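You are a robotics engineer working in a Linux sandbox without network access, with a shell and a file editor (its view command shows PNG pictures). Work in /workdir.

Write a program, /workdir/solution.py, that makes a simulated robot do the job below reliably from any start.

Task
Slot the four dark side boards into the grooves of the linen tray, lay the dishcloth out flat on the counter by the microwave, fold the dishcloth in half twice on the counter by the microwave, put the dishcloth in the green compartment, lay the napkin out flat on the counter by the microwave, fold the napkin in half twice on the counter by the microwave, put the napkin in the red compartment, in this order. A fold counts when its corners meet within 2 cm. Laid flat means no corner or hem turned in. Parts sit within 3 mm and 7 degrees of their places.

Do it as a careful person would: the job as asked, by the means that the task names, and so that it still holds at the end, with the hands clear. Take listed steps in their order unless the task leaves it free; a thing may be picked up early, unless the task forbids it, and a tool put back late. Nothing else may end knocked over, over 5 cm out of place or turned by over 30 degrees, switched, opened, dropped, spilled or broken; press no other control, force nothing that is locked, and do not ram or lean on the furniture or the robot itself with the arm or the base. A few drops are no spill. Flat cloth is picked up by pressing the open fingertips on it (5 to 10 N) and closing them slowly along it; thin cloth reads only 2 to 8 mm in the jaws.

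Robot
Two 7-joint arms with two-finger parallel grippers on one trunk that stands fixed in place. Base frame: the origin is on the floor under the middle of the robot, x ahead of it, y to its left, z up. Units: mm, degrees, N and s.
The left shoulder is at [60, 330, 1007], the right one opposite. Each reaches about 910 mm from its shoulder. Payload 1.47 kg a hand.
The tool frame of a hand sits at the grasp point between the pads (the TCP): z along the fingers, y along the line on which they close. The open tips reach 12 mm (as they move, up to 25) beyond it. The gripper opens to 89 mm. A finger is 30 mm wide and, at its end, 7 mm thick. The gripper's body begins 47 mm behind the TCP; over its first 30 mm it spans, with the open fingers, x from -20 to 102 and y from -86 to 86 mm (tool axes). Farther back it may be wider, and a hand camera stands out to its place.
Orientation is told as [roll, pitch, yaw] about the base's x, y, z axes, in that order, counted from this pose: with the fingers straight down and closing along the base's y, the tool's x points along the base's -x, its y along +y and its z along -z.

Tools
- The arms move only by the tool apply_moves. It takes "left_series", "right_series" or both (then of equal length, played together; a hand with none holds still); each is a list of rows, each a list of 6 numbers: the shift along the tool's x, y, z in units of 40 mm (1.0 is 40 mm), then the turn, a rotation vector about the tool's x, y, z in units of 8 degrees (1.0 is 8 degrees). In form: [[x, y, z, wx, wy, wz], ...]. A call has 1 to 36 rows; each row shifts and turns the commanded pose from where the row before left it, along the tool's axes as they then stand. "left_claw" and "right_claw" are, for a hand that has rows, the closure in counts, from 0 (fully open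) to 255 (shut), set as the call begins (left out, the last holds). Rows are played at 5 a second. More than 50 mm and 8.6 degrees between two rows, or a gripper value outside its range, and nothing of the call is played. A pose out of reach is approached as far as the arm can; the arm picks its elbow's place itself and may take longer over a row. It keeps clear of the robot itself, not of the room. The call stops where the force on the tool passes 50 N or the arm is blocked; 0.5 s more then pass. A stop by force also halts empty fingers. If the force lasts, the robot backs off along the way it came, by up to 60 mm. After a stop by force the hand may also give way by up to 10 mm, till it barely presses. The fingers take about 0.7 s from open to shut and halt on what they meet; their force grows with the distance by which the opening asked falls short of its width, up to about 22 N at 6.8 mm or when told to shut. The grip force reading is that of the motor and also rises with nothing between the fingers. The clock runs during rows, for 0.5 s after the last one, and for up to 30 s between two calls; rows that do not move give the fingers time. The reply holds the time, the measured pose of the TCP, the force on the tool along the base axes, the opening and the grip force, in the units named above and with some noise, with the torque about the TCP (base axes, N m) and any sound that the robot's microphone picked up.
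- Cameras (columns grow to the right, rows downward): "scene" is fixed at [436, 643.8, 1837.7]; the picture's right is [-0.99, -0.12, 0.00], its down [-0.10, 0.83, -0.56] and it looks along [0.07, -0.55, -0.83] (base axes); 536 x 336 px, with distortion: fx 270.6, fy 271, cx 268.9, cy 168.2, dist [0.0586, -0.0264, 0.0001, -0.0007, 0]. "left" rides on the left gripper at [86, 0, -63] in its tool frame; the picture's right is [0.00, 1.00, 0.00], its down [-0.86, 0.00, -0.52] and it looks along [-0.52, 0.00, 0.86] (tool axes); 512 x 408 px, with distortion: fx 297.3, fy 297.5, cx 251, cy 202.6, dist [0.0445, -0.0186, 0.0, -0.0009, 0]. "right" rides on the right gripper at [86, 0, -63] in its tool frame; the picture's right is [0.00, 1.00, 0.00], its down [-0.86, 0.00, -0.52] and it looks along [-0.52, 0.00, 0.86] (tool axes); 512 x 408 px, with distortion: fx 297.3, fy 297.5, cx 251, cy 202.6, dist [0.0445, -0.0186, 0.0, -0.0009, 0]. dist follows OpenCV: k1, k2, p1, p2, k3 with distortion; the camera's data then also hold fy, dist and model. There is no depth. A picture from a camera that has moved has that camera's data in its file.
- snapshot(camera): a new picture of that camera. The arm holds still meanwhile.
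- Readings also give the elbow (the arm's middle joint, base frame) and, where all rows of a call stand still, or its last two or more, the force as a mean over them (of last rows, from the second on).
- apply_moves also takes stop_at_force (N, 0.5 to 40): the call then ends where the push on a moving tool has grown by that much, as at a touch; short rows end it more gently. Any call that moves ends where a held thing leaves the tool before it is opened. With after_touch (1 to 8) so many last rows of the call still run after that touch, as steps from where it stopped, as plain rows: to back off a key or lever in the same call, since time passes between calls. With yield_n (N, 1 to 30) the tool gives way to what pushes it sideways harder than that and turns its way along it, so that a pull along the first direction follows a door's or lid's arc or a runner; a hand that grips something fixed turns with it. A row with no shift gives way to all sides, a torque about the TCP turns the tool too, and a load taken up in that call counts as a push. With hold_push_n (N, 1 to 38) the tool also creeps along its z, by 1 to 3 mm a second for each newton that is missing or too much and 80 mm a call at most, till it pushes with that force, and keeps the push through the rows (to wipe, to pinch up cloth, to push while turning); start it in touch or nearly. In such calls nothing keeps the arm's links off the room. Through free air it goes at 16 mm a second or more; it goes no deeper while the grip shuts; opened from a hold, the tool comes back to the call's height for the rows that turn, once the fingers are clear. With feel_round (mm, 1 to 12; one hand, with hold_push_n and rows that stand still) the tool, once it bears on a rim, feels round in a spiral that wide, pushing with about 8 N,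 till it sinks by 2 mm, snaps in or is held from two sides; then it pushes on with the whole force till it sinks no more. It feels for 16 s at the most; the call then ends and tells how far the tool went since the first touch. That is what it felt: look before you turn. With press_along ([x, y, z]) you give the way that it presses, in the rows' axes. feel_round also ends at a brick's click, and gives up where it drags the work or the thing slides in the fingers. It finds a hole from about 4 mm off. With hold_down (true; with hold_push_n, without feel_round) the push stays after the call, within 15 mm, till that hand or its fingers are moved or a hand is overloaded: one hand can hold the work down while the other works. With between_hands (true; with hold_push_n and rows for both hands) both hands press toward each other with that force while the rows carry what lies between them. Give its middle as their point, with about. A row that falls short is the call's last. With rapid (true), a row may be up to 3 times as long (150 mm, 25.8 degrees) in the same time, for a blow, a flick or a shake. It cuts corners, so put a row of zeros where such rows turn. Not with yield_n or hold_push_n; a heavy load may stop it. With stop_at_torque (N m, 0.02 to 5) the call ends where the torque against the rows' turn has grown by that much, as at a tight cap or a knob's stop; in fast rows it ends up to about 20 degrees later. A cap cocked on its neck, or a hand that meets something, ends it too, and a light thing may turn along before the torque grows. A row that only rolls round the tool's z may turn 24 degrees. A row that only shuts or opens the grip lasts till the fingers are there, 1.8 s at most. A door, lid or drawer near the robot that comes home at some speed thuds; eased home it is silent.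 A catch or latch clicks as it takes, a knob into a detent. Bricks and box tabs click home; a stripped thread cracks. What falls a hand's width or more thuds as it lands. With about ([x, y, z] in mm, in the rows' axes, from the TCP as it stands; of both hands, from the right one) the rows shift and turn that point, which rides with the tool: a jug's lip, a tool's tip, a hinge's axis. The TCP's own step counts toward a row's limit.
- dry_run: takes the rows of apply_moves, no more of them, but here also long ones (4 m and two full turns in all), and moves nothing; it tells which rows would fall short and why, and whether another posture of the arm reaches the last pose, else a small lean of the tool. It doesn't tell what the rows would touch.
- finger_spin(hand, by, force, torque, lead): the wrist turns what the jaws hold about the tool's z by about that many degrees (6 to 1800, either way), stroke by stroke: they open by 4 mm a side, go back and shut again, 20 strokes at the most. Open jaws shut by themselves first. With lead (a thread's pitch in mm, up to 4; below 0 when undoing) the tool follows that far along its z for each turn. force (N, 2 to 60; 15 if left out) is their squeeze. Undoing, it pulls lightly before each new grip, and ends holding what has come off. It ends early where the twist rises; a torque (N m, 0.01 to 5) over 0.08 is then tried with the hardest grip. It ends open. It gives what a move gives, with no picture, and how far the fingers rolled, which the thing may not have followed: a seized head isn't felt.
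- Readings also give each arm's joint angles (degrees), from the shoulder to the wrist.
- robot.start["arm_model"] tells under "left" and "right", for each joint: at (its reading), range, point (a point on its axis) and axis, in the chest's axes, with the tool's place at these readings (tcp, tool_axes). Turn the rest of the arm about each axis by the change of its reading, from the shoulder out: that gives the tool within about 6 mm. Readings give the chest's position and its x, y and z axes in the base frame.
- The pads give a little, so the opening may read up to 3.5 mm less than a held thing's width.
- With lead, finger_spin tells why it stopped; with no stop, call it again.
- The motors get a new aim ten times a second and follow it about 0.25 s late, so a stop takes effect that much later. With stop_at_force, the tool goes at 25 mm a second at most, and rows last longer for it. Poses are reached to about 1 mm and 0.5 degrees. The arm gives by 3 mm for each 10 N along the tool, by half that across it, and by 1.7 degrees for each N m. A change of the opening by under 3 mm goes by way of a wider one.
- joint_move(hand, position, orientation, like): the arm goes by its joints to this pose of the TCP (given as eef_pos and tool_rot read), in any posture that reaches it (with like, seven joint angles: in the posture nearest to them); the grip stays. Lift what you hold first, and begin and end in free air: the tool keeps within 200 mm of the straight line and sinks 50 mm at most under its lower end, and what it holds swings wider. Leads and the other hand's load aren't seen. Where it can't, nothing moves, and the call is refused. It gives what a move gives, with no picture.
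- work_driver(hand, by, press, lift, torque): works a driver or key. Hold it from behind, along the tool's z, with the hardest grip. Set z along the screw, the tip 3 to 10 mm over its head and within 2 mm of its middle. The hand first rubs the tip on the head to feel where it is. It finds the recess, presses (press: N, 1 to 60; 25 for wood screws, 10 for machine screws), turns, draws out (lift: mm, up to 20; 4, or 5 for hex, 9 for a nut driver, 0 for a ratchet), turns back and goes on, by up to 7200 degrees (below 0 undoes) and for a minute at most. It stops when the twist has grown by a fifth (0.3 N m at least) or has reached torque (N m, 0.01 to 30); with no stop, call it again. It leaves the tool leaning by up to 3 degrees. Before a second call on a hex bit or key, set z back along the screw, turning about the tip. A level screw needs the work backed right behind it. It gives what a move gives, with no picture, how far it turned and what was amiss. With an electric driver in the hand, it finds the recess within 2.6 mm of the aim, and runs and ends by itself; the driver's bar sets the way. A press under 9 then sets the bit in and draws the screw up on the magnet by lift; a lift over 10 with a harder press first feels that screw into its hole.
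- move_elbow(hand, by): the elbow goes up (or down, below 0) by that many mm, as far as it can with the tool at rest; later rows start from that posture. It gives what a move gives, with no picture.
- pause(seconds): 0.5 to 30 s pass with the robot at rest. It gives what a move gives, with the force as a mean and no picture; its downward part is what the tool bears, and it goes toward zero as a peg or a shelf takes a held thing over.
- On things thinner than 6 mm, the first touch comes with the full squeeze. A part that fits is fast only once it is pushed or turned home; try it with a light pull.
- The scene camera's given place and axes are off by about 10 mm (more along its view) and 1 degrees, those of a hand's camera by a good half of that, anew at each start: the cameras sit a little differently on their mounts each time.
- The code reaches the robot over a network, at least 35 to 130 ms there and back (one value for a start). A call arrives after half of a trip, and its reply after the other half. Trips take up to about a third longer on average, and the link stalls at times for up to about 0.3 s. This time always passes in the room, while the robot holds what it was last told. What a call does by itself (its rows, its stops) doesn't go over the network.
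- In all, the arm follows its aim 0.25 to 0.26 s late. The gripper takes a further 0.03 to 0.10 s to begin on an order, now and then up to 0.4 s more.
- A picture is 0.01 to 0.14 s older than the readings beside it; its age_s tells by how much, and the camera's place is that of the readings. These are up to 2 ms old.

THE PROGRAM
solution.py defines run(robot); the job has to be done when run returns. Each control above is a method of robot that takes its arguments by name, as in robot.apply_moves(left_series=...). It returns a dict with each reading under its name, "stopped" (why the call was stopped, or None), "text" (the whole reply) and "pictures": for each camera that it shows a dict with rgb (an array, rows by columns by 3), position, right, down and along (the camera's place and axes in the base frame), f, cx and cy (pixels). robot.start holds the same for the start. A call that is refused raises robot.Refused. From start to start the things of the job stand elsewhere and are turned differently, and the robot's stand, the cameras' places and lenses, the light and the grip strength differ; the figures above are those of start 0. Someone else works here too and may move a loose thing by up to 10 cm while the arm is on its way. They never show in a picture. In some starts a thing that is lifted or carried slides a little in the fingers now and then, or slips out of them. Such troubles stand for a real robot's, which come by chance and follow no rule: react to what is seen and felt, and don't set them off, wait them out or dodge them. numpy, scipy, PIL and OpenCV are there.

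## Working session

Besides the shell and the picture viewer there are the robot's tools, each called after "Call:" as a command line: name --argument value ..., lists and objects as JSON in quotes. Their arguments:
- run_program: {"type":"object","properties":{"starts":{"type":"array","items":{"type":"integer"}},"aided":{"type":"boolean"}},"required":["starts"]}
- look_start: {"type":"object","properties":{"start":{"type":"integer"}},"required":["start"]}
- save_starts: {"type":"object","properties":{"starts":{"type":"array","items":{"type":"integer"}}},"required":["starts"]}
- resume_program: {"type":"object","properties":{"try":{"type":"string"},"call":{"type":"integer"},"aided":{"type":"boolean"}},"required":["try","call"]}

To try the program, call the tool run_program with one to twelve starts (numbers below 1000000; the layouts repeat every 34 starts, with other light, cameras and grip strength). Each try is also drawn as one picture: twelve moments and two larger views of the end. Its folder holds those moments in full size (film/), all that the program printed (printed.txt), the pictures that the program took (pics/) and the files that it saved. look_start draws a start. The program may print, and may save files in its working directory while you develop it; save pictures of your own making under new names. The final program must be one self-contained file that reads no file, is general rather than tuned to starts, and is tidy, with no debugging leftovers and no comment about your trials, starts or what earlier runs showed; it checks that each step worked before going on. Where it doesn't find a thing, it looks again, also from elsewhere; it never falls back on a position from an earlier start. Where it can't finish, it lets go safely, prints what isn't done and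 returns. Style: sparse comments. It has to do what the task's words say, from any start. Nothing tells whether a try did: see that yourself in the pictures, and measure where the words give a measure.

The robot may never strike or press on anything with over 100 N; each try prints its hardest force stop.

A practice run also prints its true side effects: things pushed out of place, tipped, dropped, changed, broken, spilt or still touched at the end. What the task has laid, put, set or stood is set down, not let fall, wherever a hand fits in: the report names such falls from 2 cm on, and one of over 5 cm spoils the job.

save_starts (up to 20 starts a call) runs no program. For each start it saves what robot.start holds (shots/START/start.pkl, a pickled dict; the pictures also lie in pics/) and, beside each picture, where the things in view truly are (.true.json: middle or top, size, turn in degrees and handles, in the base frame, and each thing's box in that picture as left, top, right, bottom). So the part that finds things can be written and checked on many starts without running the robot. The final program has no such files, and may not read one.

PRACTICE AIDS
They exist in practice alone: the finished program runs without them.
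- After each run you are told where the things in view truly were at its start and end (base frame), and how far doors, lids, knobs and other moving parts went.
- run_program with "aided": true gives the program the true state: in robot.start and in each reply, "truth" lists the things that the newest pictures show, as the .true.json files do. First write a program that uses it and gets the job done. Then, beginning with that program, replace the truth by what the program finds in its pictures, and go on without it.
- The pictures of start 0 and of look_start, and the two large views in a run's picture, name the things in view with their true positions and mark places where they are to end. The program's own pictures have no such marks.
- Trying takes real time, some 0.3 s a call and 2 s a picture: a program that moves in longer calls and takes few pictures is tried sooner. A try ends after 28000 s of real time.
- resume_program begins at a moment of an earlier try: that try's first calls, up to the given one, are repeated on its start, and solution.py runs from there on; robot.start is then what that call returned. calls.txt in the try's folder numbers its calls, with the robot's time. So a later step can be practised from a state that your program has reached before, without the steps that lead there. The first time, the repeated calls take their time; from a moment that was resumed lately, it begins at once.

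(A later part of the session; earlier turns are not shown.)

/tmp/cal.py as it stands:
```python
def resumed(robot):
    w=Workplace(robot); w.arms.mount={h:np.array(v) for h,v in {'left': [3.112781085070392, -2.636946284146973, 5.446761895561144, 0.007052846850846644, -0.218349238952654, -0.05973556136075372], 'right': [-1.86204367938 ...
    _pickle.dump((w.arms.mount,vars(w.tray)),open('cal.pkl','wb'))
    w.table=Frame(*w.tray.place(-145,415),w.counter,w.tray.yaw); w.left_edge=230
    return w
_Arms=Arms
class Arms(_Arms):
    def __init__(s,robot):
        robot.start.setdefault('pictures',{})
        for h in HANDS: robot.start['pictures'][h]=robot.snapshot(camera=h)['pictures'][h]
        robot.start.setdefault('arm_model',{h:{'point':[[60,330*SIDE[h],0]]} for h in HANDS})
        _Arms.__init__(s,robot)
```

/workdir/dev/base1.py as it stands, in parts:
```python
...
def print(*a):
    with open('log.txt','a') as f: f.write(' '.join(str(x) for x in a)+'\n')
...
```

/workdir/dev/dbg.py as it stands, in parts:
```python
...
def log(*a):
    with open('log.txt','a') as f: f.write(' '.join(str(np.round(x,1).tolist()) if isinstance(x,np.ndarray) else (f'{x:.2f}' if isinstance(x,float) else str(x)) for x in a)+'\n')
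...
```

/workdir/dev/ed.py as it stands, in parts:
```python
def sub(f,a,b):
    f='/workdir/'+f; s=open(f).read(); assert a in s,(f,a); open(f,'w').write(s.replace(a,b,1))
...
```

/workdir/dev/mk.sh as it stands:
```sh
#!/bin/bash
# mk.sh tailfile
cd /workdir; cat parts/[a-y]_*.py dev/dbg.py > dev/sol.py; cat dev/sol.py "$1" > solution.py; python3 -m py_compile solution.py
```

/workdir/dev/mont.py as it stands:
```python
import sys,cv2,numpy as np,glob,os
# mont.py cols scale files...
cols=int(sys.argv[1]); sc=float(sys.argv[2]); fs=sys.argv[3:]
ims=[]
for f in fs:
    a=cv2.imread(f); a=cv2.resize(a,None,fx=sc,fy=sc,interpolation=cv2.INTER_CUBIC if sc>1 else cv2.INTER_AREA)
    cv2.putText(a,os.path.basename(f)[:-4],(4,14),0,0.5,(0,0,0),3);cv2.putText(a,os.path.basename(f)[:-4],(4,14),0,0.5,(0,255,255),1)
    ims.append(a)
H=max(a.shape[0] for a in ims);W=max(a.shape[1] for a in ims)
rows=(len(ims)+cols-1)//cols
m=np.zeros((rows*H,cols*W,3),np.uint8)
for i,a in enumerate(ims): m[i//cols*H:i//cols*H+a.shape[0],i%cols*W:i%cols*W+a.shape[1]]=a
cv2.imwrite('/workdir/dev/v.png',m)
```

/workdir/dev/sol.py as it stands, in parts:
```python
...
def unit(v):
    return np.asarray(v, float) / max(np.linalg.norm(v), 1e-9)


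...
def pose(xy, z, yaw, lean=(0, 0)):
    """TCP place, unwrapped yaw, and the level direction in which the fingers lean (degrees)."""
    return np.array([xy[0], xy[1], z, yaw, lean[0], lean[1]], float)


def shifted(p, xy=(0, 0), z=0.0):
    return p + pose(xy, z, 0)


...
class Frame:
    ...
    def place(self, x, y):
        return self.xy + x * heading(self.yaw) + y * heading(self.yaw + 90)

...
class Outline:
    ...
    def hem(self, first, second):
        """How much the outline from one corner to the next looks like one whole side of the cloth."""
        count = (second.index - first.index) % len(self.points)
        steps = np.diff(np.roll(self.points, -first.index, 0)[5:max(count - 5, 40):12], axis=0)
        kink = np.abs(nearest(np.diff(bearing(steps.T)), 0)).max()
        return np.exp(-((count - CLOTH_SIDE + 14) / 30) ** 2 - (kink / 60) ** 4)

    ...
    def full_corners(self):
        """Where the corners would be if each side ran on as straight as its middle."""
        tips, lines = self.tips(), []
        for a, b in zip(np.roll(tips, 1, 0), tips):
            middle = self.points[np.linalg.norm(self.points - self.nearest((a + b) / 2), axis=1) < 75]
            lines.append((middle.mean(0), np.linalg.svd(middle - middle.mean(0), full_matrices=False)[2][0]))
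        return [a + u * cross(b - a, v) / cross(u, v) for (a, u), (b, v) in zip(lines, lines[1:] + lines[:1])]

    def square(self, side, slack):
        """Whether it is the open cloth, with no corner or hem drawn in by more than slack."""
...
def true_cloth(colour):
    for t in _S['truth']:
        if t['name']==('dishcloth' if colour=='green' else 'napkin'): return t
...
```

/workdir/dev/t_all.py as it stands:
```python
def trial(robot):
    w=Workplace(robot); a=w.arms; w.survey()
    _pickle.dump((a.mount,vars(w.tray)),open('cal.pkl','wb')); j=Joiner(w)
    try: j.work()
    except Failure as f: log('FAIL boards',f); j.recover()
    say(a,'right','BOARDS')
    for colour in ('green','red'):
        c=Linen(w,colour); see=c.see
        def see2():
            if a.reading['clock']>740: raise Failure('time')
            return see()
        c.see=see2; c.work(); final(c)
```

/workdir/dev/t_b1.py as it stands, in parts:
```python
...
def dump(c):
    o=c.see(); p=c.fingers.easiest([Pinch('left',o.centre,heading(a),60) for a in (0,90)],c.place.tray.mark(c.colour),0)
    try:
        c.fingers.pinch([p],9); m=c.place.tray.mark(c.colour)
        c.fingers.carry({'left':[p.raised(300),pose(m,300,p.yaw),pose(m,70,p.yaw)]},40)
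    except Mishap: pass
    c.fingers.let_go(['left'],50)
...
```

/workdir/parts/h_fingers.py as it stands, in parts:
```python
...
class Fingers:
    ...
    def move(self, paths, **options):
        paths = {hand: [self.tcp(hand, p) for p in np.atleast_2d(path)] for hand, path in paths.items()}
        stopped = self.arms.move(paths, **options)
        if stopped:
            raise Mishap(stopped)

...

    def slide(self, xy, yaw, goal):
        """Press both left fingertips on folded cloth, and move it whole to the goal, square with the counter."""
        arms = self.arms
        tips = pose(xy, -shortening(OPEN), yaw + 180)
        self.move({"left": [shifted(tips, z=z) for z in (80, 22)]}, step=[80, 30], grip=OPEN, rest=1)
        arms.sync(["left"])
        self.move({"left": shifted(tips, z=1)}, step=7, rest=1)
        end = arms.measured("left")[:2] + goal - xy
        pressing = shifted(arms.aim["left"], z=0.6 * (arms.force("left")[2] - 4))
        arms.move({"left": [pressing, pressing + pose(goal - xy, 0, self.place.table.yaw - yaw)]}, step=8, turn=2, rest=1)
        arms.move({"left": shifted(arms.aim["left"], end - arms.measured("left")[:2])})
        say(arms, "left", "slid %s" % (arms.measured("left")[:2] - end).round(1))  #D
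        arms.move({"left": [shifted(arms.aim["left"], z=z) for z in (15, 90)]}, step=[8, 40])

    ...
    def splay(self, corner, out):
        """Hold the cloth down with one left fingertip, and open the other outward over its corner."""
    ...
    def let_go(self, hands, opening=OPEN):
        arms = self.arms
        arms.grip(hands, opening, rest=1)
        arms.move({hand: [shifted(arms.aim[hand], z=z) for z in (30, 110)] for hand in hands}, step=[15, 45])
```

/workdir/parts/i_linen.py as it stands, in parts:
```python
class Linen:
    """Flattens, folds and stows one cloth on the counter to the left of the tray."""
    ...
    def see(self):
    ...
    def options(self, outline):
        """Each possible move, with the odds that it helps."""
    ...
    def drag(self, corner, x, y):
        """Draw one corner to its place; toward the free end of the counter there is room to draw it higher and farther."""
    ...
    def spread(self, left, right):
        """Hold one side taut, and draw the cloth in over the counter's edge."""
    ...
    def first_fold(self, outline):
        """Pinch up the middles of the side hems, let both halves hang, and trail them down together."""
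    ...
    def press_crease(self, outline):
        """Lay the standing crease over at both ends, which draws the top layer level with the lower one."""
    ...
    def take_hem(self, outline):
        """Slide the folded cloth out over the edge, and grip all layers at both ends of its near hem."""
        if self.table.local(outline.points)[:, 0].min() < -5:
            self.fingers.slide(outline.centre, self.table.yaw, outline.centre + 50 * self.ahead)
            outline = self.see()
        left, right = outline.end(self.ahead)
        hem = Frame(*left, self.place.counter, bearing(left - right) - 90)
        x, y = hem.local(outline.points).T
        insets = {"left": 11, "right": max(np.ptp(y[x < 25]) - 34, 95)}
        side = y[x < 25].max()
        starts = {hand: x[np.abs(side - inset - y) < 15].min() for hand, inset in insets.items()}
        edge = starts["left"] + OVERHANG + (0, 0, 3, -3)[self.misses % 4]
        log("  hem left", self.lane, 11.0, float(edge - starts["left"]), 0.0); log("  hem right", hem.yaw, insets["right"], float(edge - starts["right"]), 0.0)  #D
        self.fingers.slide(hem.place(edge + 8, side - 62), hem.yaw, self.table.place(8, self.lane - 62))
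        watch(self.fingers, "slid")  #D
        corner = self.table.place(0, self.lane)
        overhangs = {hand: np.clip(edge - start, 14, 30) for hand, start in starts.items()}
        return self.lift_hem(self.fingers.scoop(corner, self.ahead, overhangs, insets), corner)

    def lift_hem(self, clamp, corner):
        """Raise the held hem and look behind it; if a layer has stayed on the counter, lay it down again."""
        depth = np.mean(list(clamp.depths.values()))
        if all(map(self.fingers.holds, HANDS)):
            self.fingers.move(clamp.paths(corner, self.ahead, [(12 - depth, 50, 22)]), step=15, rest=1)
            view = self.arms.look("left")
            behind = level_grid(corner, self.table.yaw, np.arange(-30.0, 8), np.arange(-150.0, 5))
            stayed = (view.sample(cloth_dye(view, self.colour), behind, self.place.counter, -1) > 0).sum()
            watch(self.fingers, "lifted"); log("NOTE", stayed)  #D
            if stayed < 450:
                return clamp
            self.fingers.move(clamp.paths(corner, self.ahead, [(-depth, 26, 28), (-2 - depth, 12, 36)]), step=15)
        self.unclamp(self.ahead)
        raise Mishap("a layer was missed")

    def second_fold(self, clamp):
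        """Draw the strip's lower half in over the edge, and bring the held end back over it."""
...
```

View /workdir/dev/v.png

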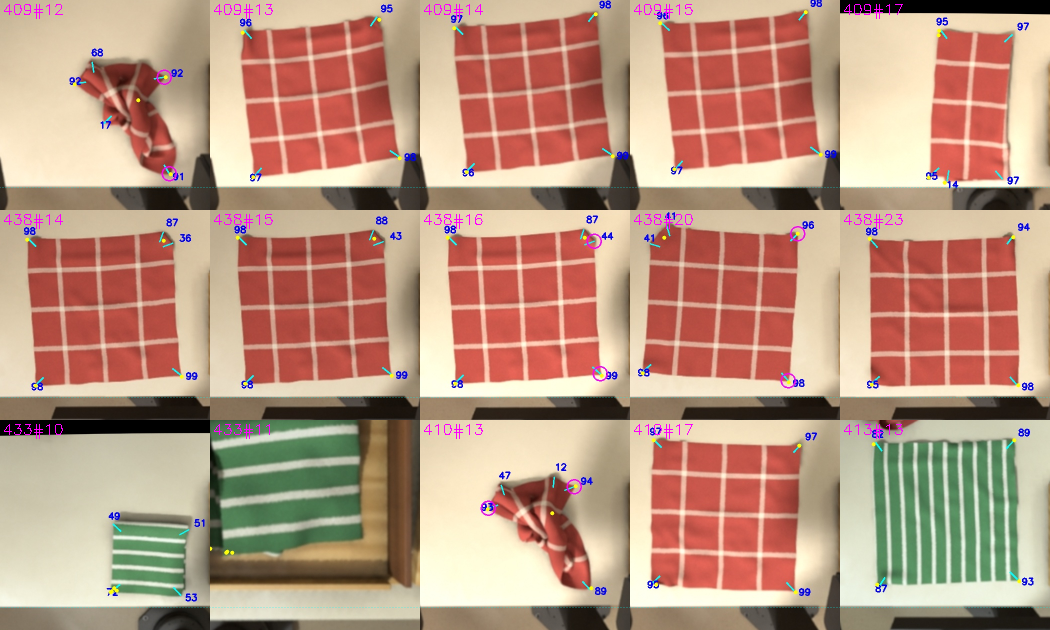

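```bash
cd /workdir && sed -n '/^see#10/,/^final#11/p' runs/074_start433/log.txt | cut -c1-200; echo; sed -n '/^see#9/,/^final#10/p' runs/074_start436/log.txt | cut -c1-200; sed -n '/^tray/,/^tray/p' runs/074_start424/log.txt | head -12 | cut -c1-150; grep "^tray" runs/074_start424/log.txt; python3 dev/mont.py 4 0.6 runs/074_start433/w0[5-8].jpg runs/074_start409/w09.jpg runs/074_start409/w1[01].jpg runs/074_start436/w07.jpg
```

```text
see#10 t 416.20 18482 [[443, 290, 911], [442, 300, 918], [440, 302, 919], [448, 295, 911]] 0.27 929 GAP4 14
  folded? [147.0, 135.0] 0.94
tray [553.9, -96.8] -0.19
  hem left -25.76 11.00 20.00 0.00
  hem right -4.17 105.67 20.00 0.00
slid [-0.7  0.6] l t 425.90 rt 976 [417.8, 232.5, 926.8, 179.6, 0.3, 0.3] F [0.1, 1.6, 4.9] w 89.10 1.80 q [14, -16, 1, 141, 0, 55, 15]
  w slid [[392, 283, 908], [390, 294, 916], [388, 295, 918], [397, 288, 909]] [88.3, 88.8] [[1, 0, -1], [-1, 0, 1]] [4, 3]
  w shut [[404, 279, 920], [399, 291, 924], [398, 294, 926], [406, 286, 917]] [4.8, 2.3] [[1, -1, 5], [0, 0, 4]] [3, 4]
  w lifted [[420, 279, 968], [417, 291, 974], [417, 292, 977], [421, 286, 965]] [3.9, 1.9] [[1, 0, 0], [0, 0, 0]] [1, 1]
NOTE 316
  w laid [[505, -139, 967], [503, -127, 972], [503, -125, 975], [506, -132, 964]] [3.9, 1.9] [[0, -1, 0], [0, 0, 2]] [1, 1]
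NOTE in 0.91 86
final#11 t 463.20 [3.0, 16.0] [[486, -131, 934], [487, -126, 943], [486, -125, 945], [490, -109, 935]] 0.25 951 GAP4 22

see#9 t 346.80 18780 [[381, 287, 917], [386, 287, 919], [383, 293, 911], [384, 291, 913]] 0.26 924 GAP4 10
  folded? [138.0, 141.0] 0.96
tray [502.7, -144.8] 0.13
  hem left 26.01 11.00 20.00 0.00
  hem right 0.64 102.75 19.75 0.00
slid [0.  0.4] l t 356.60 rt 816 [369.4, 234.3, 926.8, 180.0, -0.1, 0.2] F [1.2, 0.2, 3.5] w 89.10 0.20 q [3, -27, 14, 149, 7, 58, 11]
  w slid [[339, 292, 914], [344, 292, 917], [344, 298, 903], [344, 296, 905]] [88.6, 88.3] [[1, 0, 1], [0, 0, 0]] [1, 1]
  w shut [[347, 290, 930], [349, 290, 929], [348, 294, 926], [348, 294, 927]] [4.2, 4.5] [[1, -2, 7], [1, 1, 2]] [4, 2]
  w lifted [[365, 289, 979], [367, 290, 976], [366, 294, 974], [366, 293, 976]] [4.1, 4.5] [[0, 0, -1], [0, -1, 0]] [1, 1]
NOTE 0
  w laid [[451, -180, 978], [453, -179, 975], [451, -175, 973], [451, -176, 974]] [4.1, 4.5] [[0, 0, 0], [0, 1, 0]] [1, 1]
NOTE in 0.94 77
final#10 t 394.60 [-7.0, -0.0] [[425, -179, 933], [430, -180, 935], [424, -174, 927], [424, -175, 929]] 0.27 940 GAP4 11
tray [503.0, -144.9] 0.09
closeup [0.2, 0.0]
gripped r t 63.20 rt 112 [500.0, -422.9, 973.2, -179.9, 19.9, 0.2] F [-0.1, 0.7, 0.2] w 5.80 27.00 q [52, -35, -60, 137, -38, 46, 15]
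offset [0.0, -0.5] grasp [4.4, 3.7] inhand [4.1, -1.5]
corner [-0.3 -0.3 -4.1  0.1  0.1 -0.2] r t 73.40 rt 129 [598.5, -43.0, 984.2, -89.8, 0.0, 22.3] F [0.0, 0.2, 0.5] w 5.80 26.70 q [146, -47, -102, 91, 
slid [ 0.3 -1.3 -4.1  0.1  0.1 -0.2] r t 74.50 rt 131 [599.1, -47.0, 984.2, -89.8, 0.0, 22.3] F [-1.3, -0.8, -0.9] w 5.80 27.30 q [146, -47, -102, 91,
down [ 1.   0.8 -0.3  0.  -0.  -0. ] r t 76.90 rt 136 [599.8, -42.9, 972.9, -89.9, -0.0, 20.0] F [-1.4, -0.5, 2.4] w 5.80 27.30 q [149, -46, -105, 91,
pressed -0.5 r t 82.40 rt 143 [599.3, -47.2, 996.7, -89.9, -0.0, 20.0] F [0.1, -1.0, 0.3] w 0.10 21.80 q [148, -45, -103, 88, -30, 67, -46]
tray [502.9, -145.3] 0.09
tray [502.6, -145.1] 0.29
closeup [0.0, -2.0]
gripped r t 121.00 rt 195 [501.3, -491.9, 974.6, -179.9, 20.0, -0.1] F [-0.2, 0.5, -0.2] w 5.90 26.90 q [68, -65, -69, 130, -66, 70, 23]
tray [503.0, -144.9] 0.09
tray [502.9, -145.3] 0.09
tray [502.6, -145.1] 0.29
tray [503.1, -144.9] 0.48
tray [503.3, -144.9] 0.44
tray [503.2, -144.8] 0.44
```

View /workdir/dev/v.png

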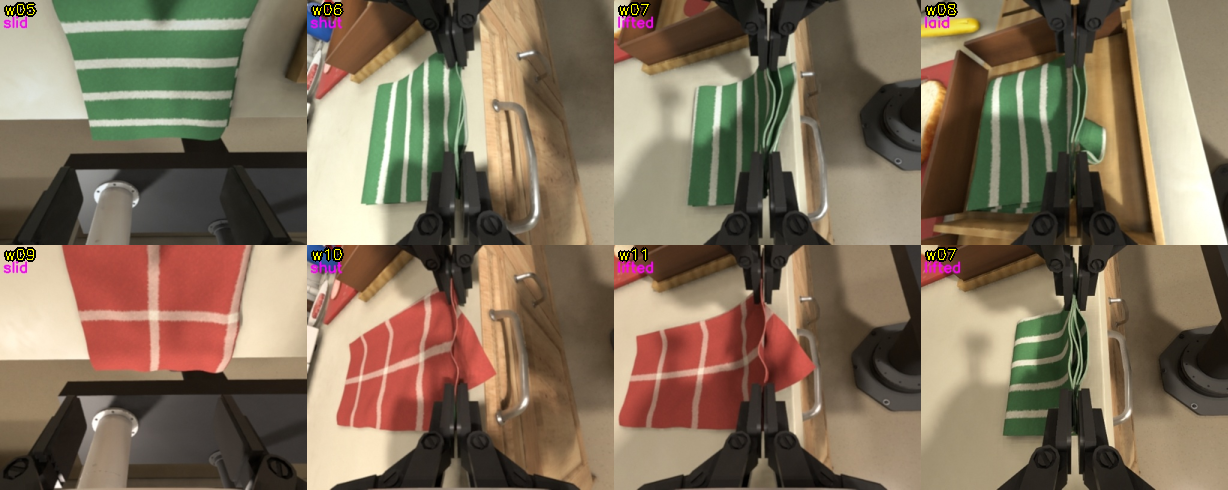

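```bash
cd /workdir && cat > /tmp/s.py <<'P'
import re,glob,numpy as np
R=[]
for f in sorted(glob.glob('runs/0[5-7]*/log.txt')):
    if f<'runs/056': continue
    t=open(f).read()
    for m in re.finditer(r'w lifted (\[\[.*?\]\]) (\[.*?\]) .*\nNOTE (\d+)\n((?:.*\n)*?).*(GAP\d \d+(?: \d+)?)',t):
        k=np.array(eval(m[1])); four=np.ptp(k,axis=0).max()<90
        R.append((int(m[3]),f[5:-8],four,eval(m[2]),m[5],'MISHAP' in m[4]))
print(len(R))
for r in sorted(R):
    if r[0]>0 and r[0]<900: print(*r)
for four in(0,1):
    w=np.array([r[3] for r in R if r[0]==0 and r[2]==four]); print(four,len(w),np.sort(w[:,0])[:6],np.sort(w[:,1])[:6],np.median(w,0))
print([ (r[1],r[3],r[4]) for r in R if r[0]==0 and int(r[4].split()[-1])>16])
P
python3 /tmp/s.py; grep "w slid\|w shut" runs/074_start409/log.txt | tail -8 | cut -c1-120; sed -n '/def dump/,/^def /p' dev/dbg.py | cut -c1-250; cat dev/cal.sh | tail -22 | cut -c1-220
```

```text
182
24 064_start129 False [2.9, 4.0] GAP4 15 False
31 056_start69 False [2.3, 2.1] GAP4 8 False
34 056_start71 False [2.4, 2.8] GAP4 12 False
244 056_start71 True [4.7, 5.5] GAP4 31 False
298 056_start76 False [3.4, 2.7] GAP4 52 False
316 074_start433 True [3.9, 1.9] GAP4 22 False
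471 066_start313 False [1.5, 1.9] GAP2 2 41 True
517 056_start89 True [4.5, 3.5] GAP4 16 True
592 066_start313 False [1.7, 2.1] GAP2 1 34 True
671 056_start76 False [3.2, 9.7] GAP2 6 18 True
673 066_start307 True [3.9, 3.1] GAP4 17 True
792 074_start409 False [1.6, 8.9] GAP2 9 38 True
807 074_start409 False [1.7, 2.2] GAP2 9 42 True
843 066_start307 True [4.2, 12.1] GAP4 14 True
867 066_start307 True [4.0, 11.8] GAP4 21 True
0 79 [1.6 1.7 1.7 1.9 1.9 1.9] [1.7 1.7 1.7 1.8 1.9 1.9] [2.4 2.4]
1 77 [2.3 2.6 2.6 2.7 2.7 2.7] [2.6 2.9 3.  3.  3.  3. ] [3.7 4. ]
[('056_start69', [3.1, 3.2], 'GAP4 63'), ('056_start73', [4.1, 4.6], 'GAP4 19'), ('056_start84', [3.7, 4.2], 'GAP4 17'), ('056_start98', [3.2, 7.7], 'GAP4 22'), ('063_start2', [2.6, 2.8], 'GAP4 21'), ('064_start102', [2.6, 2.1], 'GAP4 18'), ('064_start102', [3.0, 3.2], 'GAP4 22'), ('064_start107', [2.6, 3.4], 'GAP4 18'), ('064_start122', [3.2, 3.1], 'GAP4 17'), ('064_start135', [3.6, 4.2], 'GAP4 19'), ('066_start307', [4.3, 3.5], 'GAP4 17'), ('066_start309', [2.9, 3.7], 'GAP4 19'), ('066_start320', [2.3, 1.9], 'GAP4 18'), ('066_start320', [2.7, 3.6], 'GAP4 17'), ('066_start322', [3.0, 5.1], 'GAP4 26'), ('066_start322', [3.8, 10.1], 'GAP4 25'), ('066_start336', [2.2, 1.9], 'GAP4 17'), ('066_start336', [3.6, 3.2], 'GAP4 17'), ('066_start339', [2.3, 2.1], 'GAP4 17'), ('066_start339', [3.5, 3.1], 'GAP4 17'), ('074_start413', [2.4, 2.7], 'GAP4 18')]
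  w slid [[340, 298, 900], [343, 265, 886], [623, 294, 912], [632, 293, 911]] [88.9, 88.9] [[1, 0, 0], [0, 0, 0]] [4, 5]
  w shut [[346, 299, 931], [326, 259, 907], [621, 291, 912], [630, 291, 911]] [1.7, 2.1] [[1, 0, 6], [-1, 0, 0]] [3, 1]
  w slid [[340, 297, 902], [343, 262, 887], [625, 293, 912], [634, 292, 911]] [88.9, 88.5] [[0, -1, 0], [1, 0, 1]] [1, 0
  w shut [[346, 297, 929], [327, 252, 906], [620, 290, 912], [629, 290, 911]] [1.7, 2.2] [[2, 0, 5], [0, -1, 3]] [2, 2]
  w slid [[339, 296, 897], [345, 260, 884], [622, 296, 912], [631, 296, 911]] [88.7, 88.7] [[0, 0, -1], [0, 0, 0]] [2, 3
  w shut [[344, 297, 932], [329, 253, 898], [620, 295, 912], [629, 295, 911]] [1.6, 8.9] [[1, 0, 5], [1, 0, -1]] [2, 2]
  w slid [[341, 297, 904], [341, 258, 892], [627, 296, 912], [636, 296, 911]] [88.5, 88.2] [[0, 0, 0], [0, 0, 0]] [4, 1]
  w shut [[347, 298, 928], [329, 253, 906], [621, 293, 912], [630, 293, 911]] [1.6, 3.6] [[1, 0, 5], [0, 0, 3]] [2, 3]
def dump(c):
    o=c.see(); p=c.fingers.easiest([Pinch('left',o.centre,heading(a),60) for a in (0,90)],c.place.tray.mark(c.colour),0)
    try:
        c.fingers.pinch([p],9); m=c.place.tray.mark(c.colour)
        c.fingers.carry({'left':[p.raised(300),pose(m,300,p.yaw),pose(m,70,p.yaw)]},60)
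    except Mishap: pass
    c.fingers.let_go(['left'],50)
def limited(c,limit,slack=75):
    a=c.arms; n=[0]; oo=c.open_out; see=c.see
    def open_out(o):
        if n[0] or a.reading['clock']>limit: raise Enough
        oo(o)
    def see2():
        n[0]=max(n[0],c.folds)
        if a.reading['clock']>limit+slack: raise Failure('time')
        return see()
    c.open_out=open_out; c.see=see2
    try: c.work(); final(c); return True
    except Enough: log('NOTE enough')
''')
Q
cat /tmp/cal.py "$1" > /tmp/tail.py; dev/mk.sh /tmp/tail.py
```

```bash
cd /workdir && cat > /tmp/e.py <<'P'
import sys; sys.path.insert(0,'/workdir/dev')
from ed import sub,between
L='parts/i_linen.py'; H='parts/h_fingers.py'
sub(L,"if stayed < 450:","if stayed < 120:")
sub(H,"def slide(self, xy, yaw, goal):","def slide(self, xy, yaw, goal, detour=(0, 0)):")
sub(H,'''        arms.move({"left": [pressing, pressing + pose(goal - xy, 0, self.place.table.yaw - yaw)]}, step=8, turn=2, rest=1)
''','''        there = pressing + pose(goal - xy, 0, self.place.table.yaw - yaw)
        arms.move({"left": [pressing, shifted(there, detour), there]}, step=8, turn=2, rest=1)
''')
sub(L,'''        self.fingers.slide(hem.place(edge + 8, side - 62), hem.yaw, self.table.place(8, self.lane - 62))
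''','''        # A strip first goes well beyond the edge, where a corner that has rolled under it falls free.
        beyond = 55 * (self.folds == 1)
        self.fingers.slide(hem.place(edge + 8 + beyond, side - 62), hem.yaw,
                           self.table.place(8 + beyond, self.lane - 62), -beyond * self.ahead)
''')
P
python3 /tmp/e.py; cat > dev/t_e2.py <<'P'
def trial(robot):
    w,s=quick(robot); c=Linen(w,'green'); a=w.arms; dump(c)
    c=Linen(w,'red'); f=c.fingers
    if s not in(2,7,15,22): f.pat_down=lambda *x:f.let_go(['left'])
    o=c.see(); c.areas=[o.area/290**2]; c.drag(*max((q for q in c.options(o) if q[1]==c.drag),key=lambda q:q[0])[2])
    o=c.see(); k=np.array(true_cloth('red')['own_corners']); near=lambda p:min(o.corners,key=lambda q:np.linalg.norm(q.xy-p[:2]))
    c.spread(near(k[2]),near(k[1])); o=c.see()
    if not o.square(c.side,26): return
    if s in(2,7,26,34,35,37):
        q=max(o.full_corners(),key=lambda p:p[0]-p[1]); f.splay(q-5*c.ahead,unit(c.ahead-2.2*c.left)); o=c.see()
    c.first_fold(o); c.press_crease(c.see()); c.second_fold(c.take_hem(c.see())); c.see()
P
dev/mk.sh dev/t_all.py; python3 dev/mock.py 2>&1 | grep -v spread | tail -2; dev/cal.sh dev/t_e2.py
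```

```text
(-50, 50)
  stowed False
```

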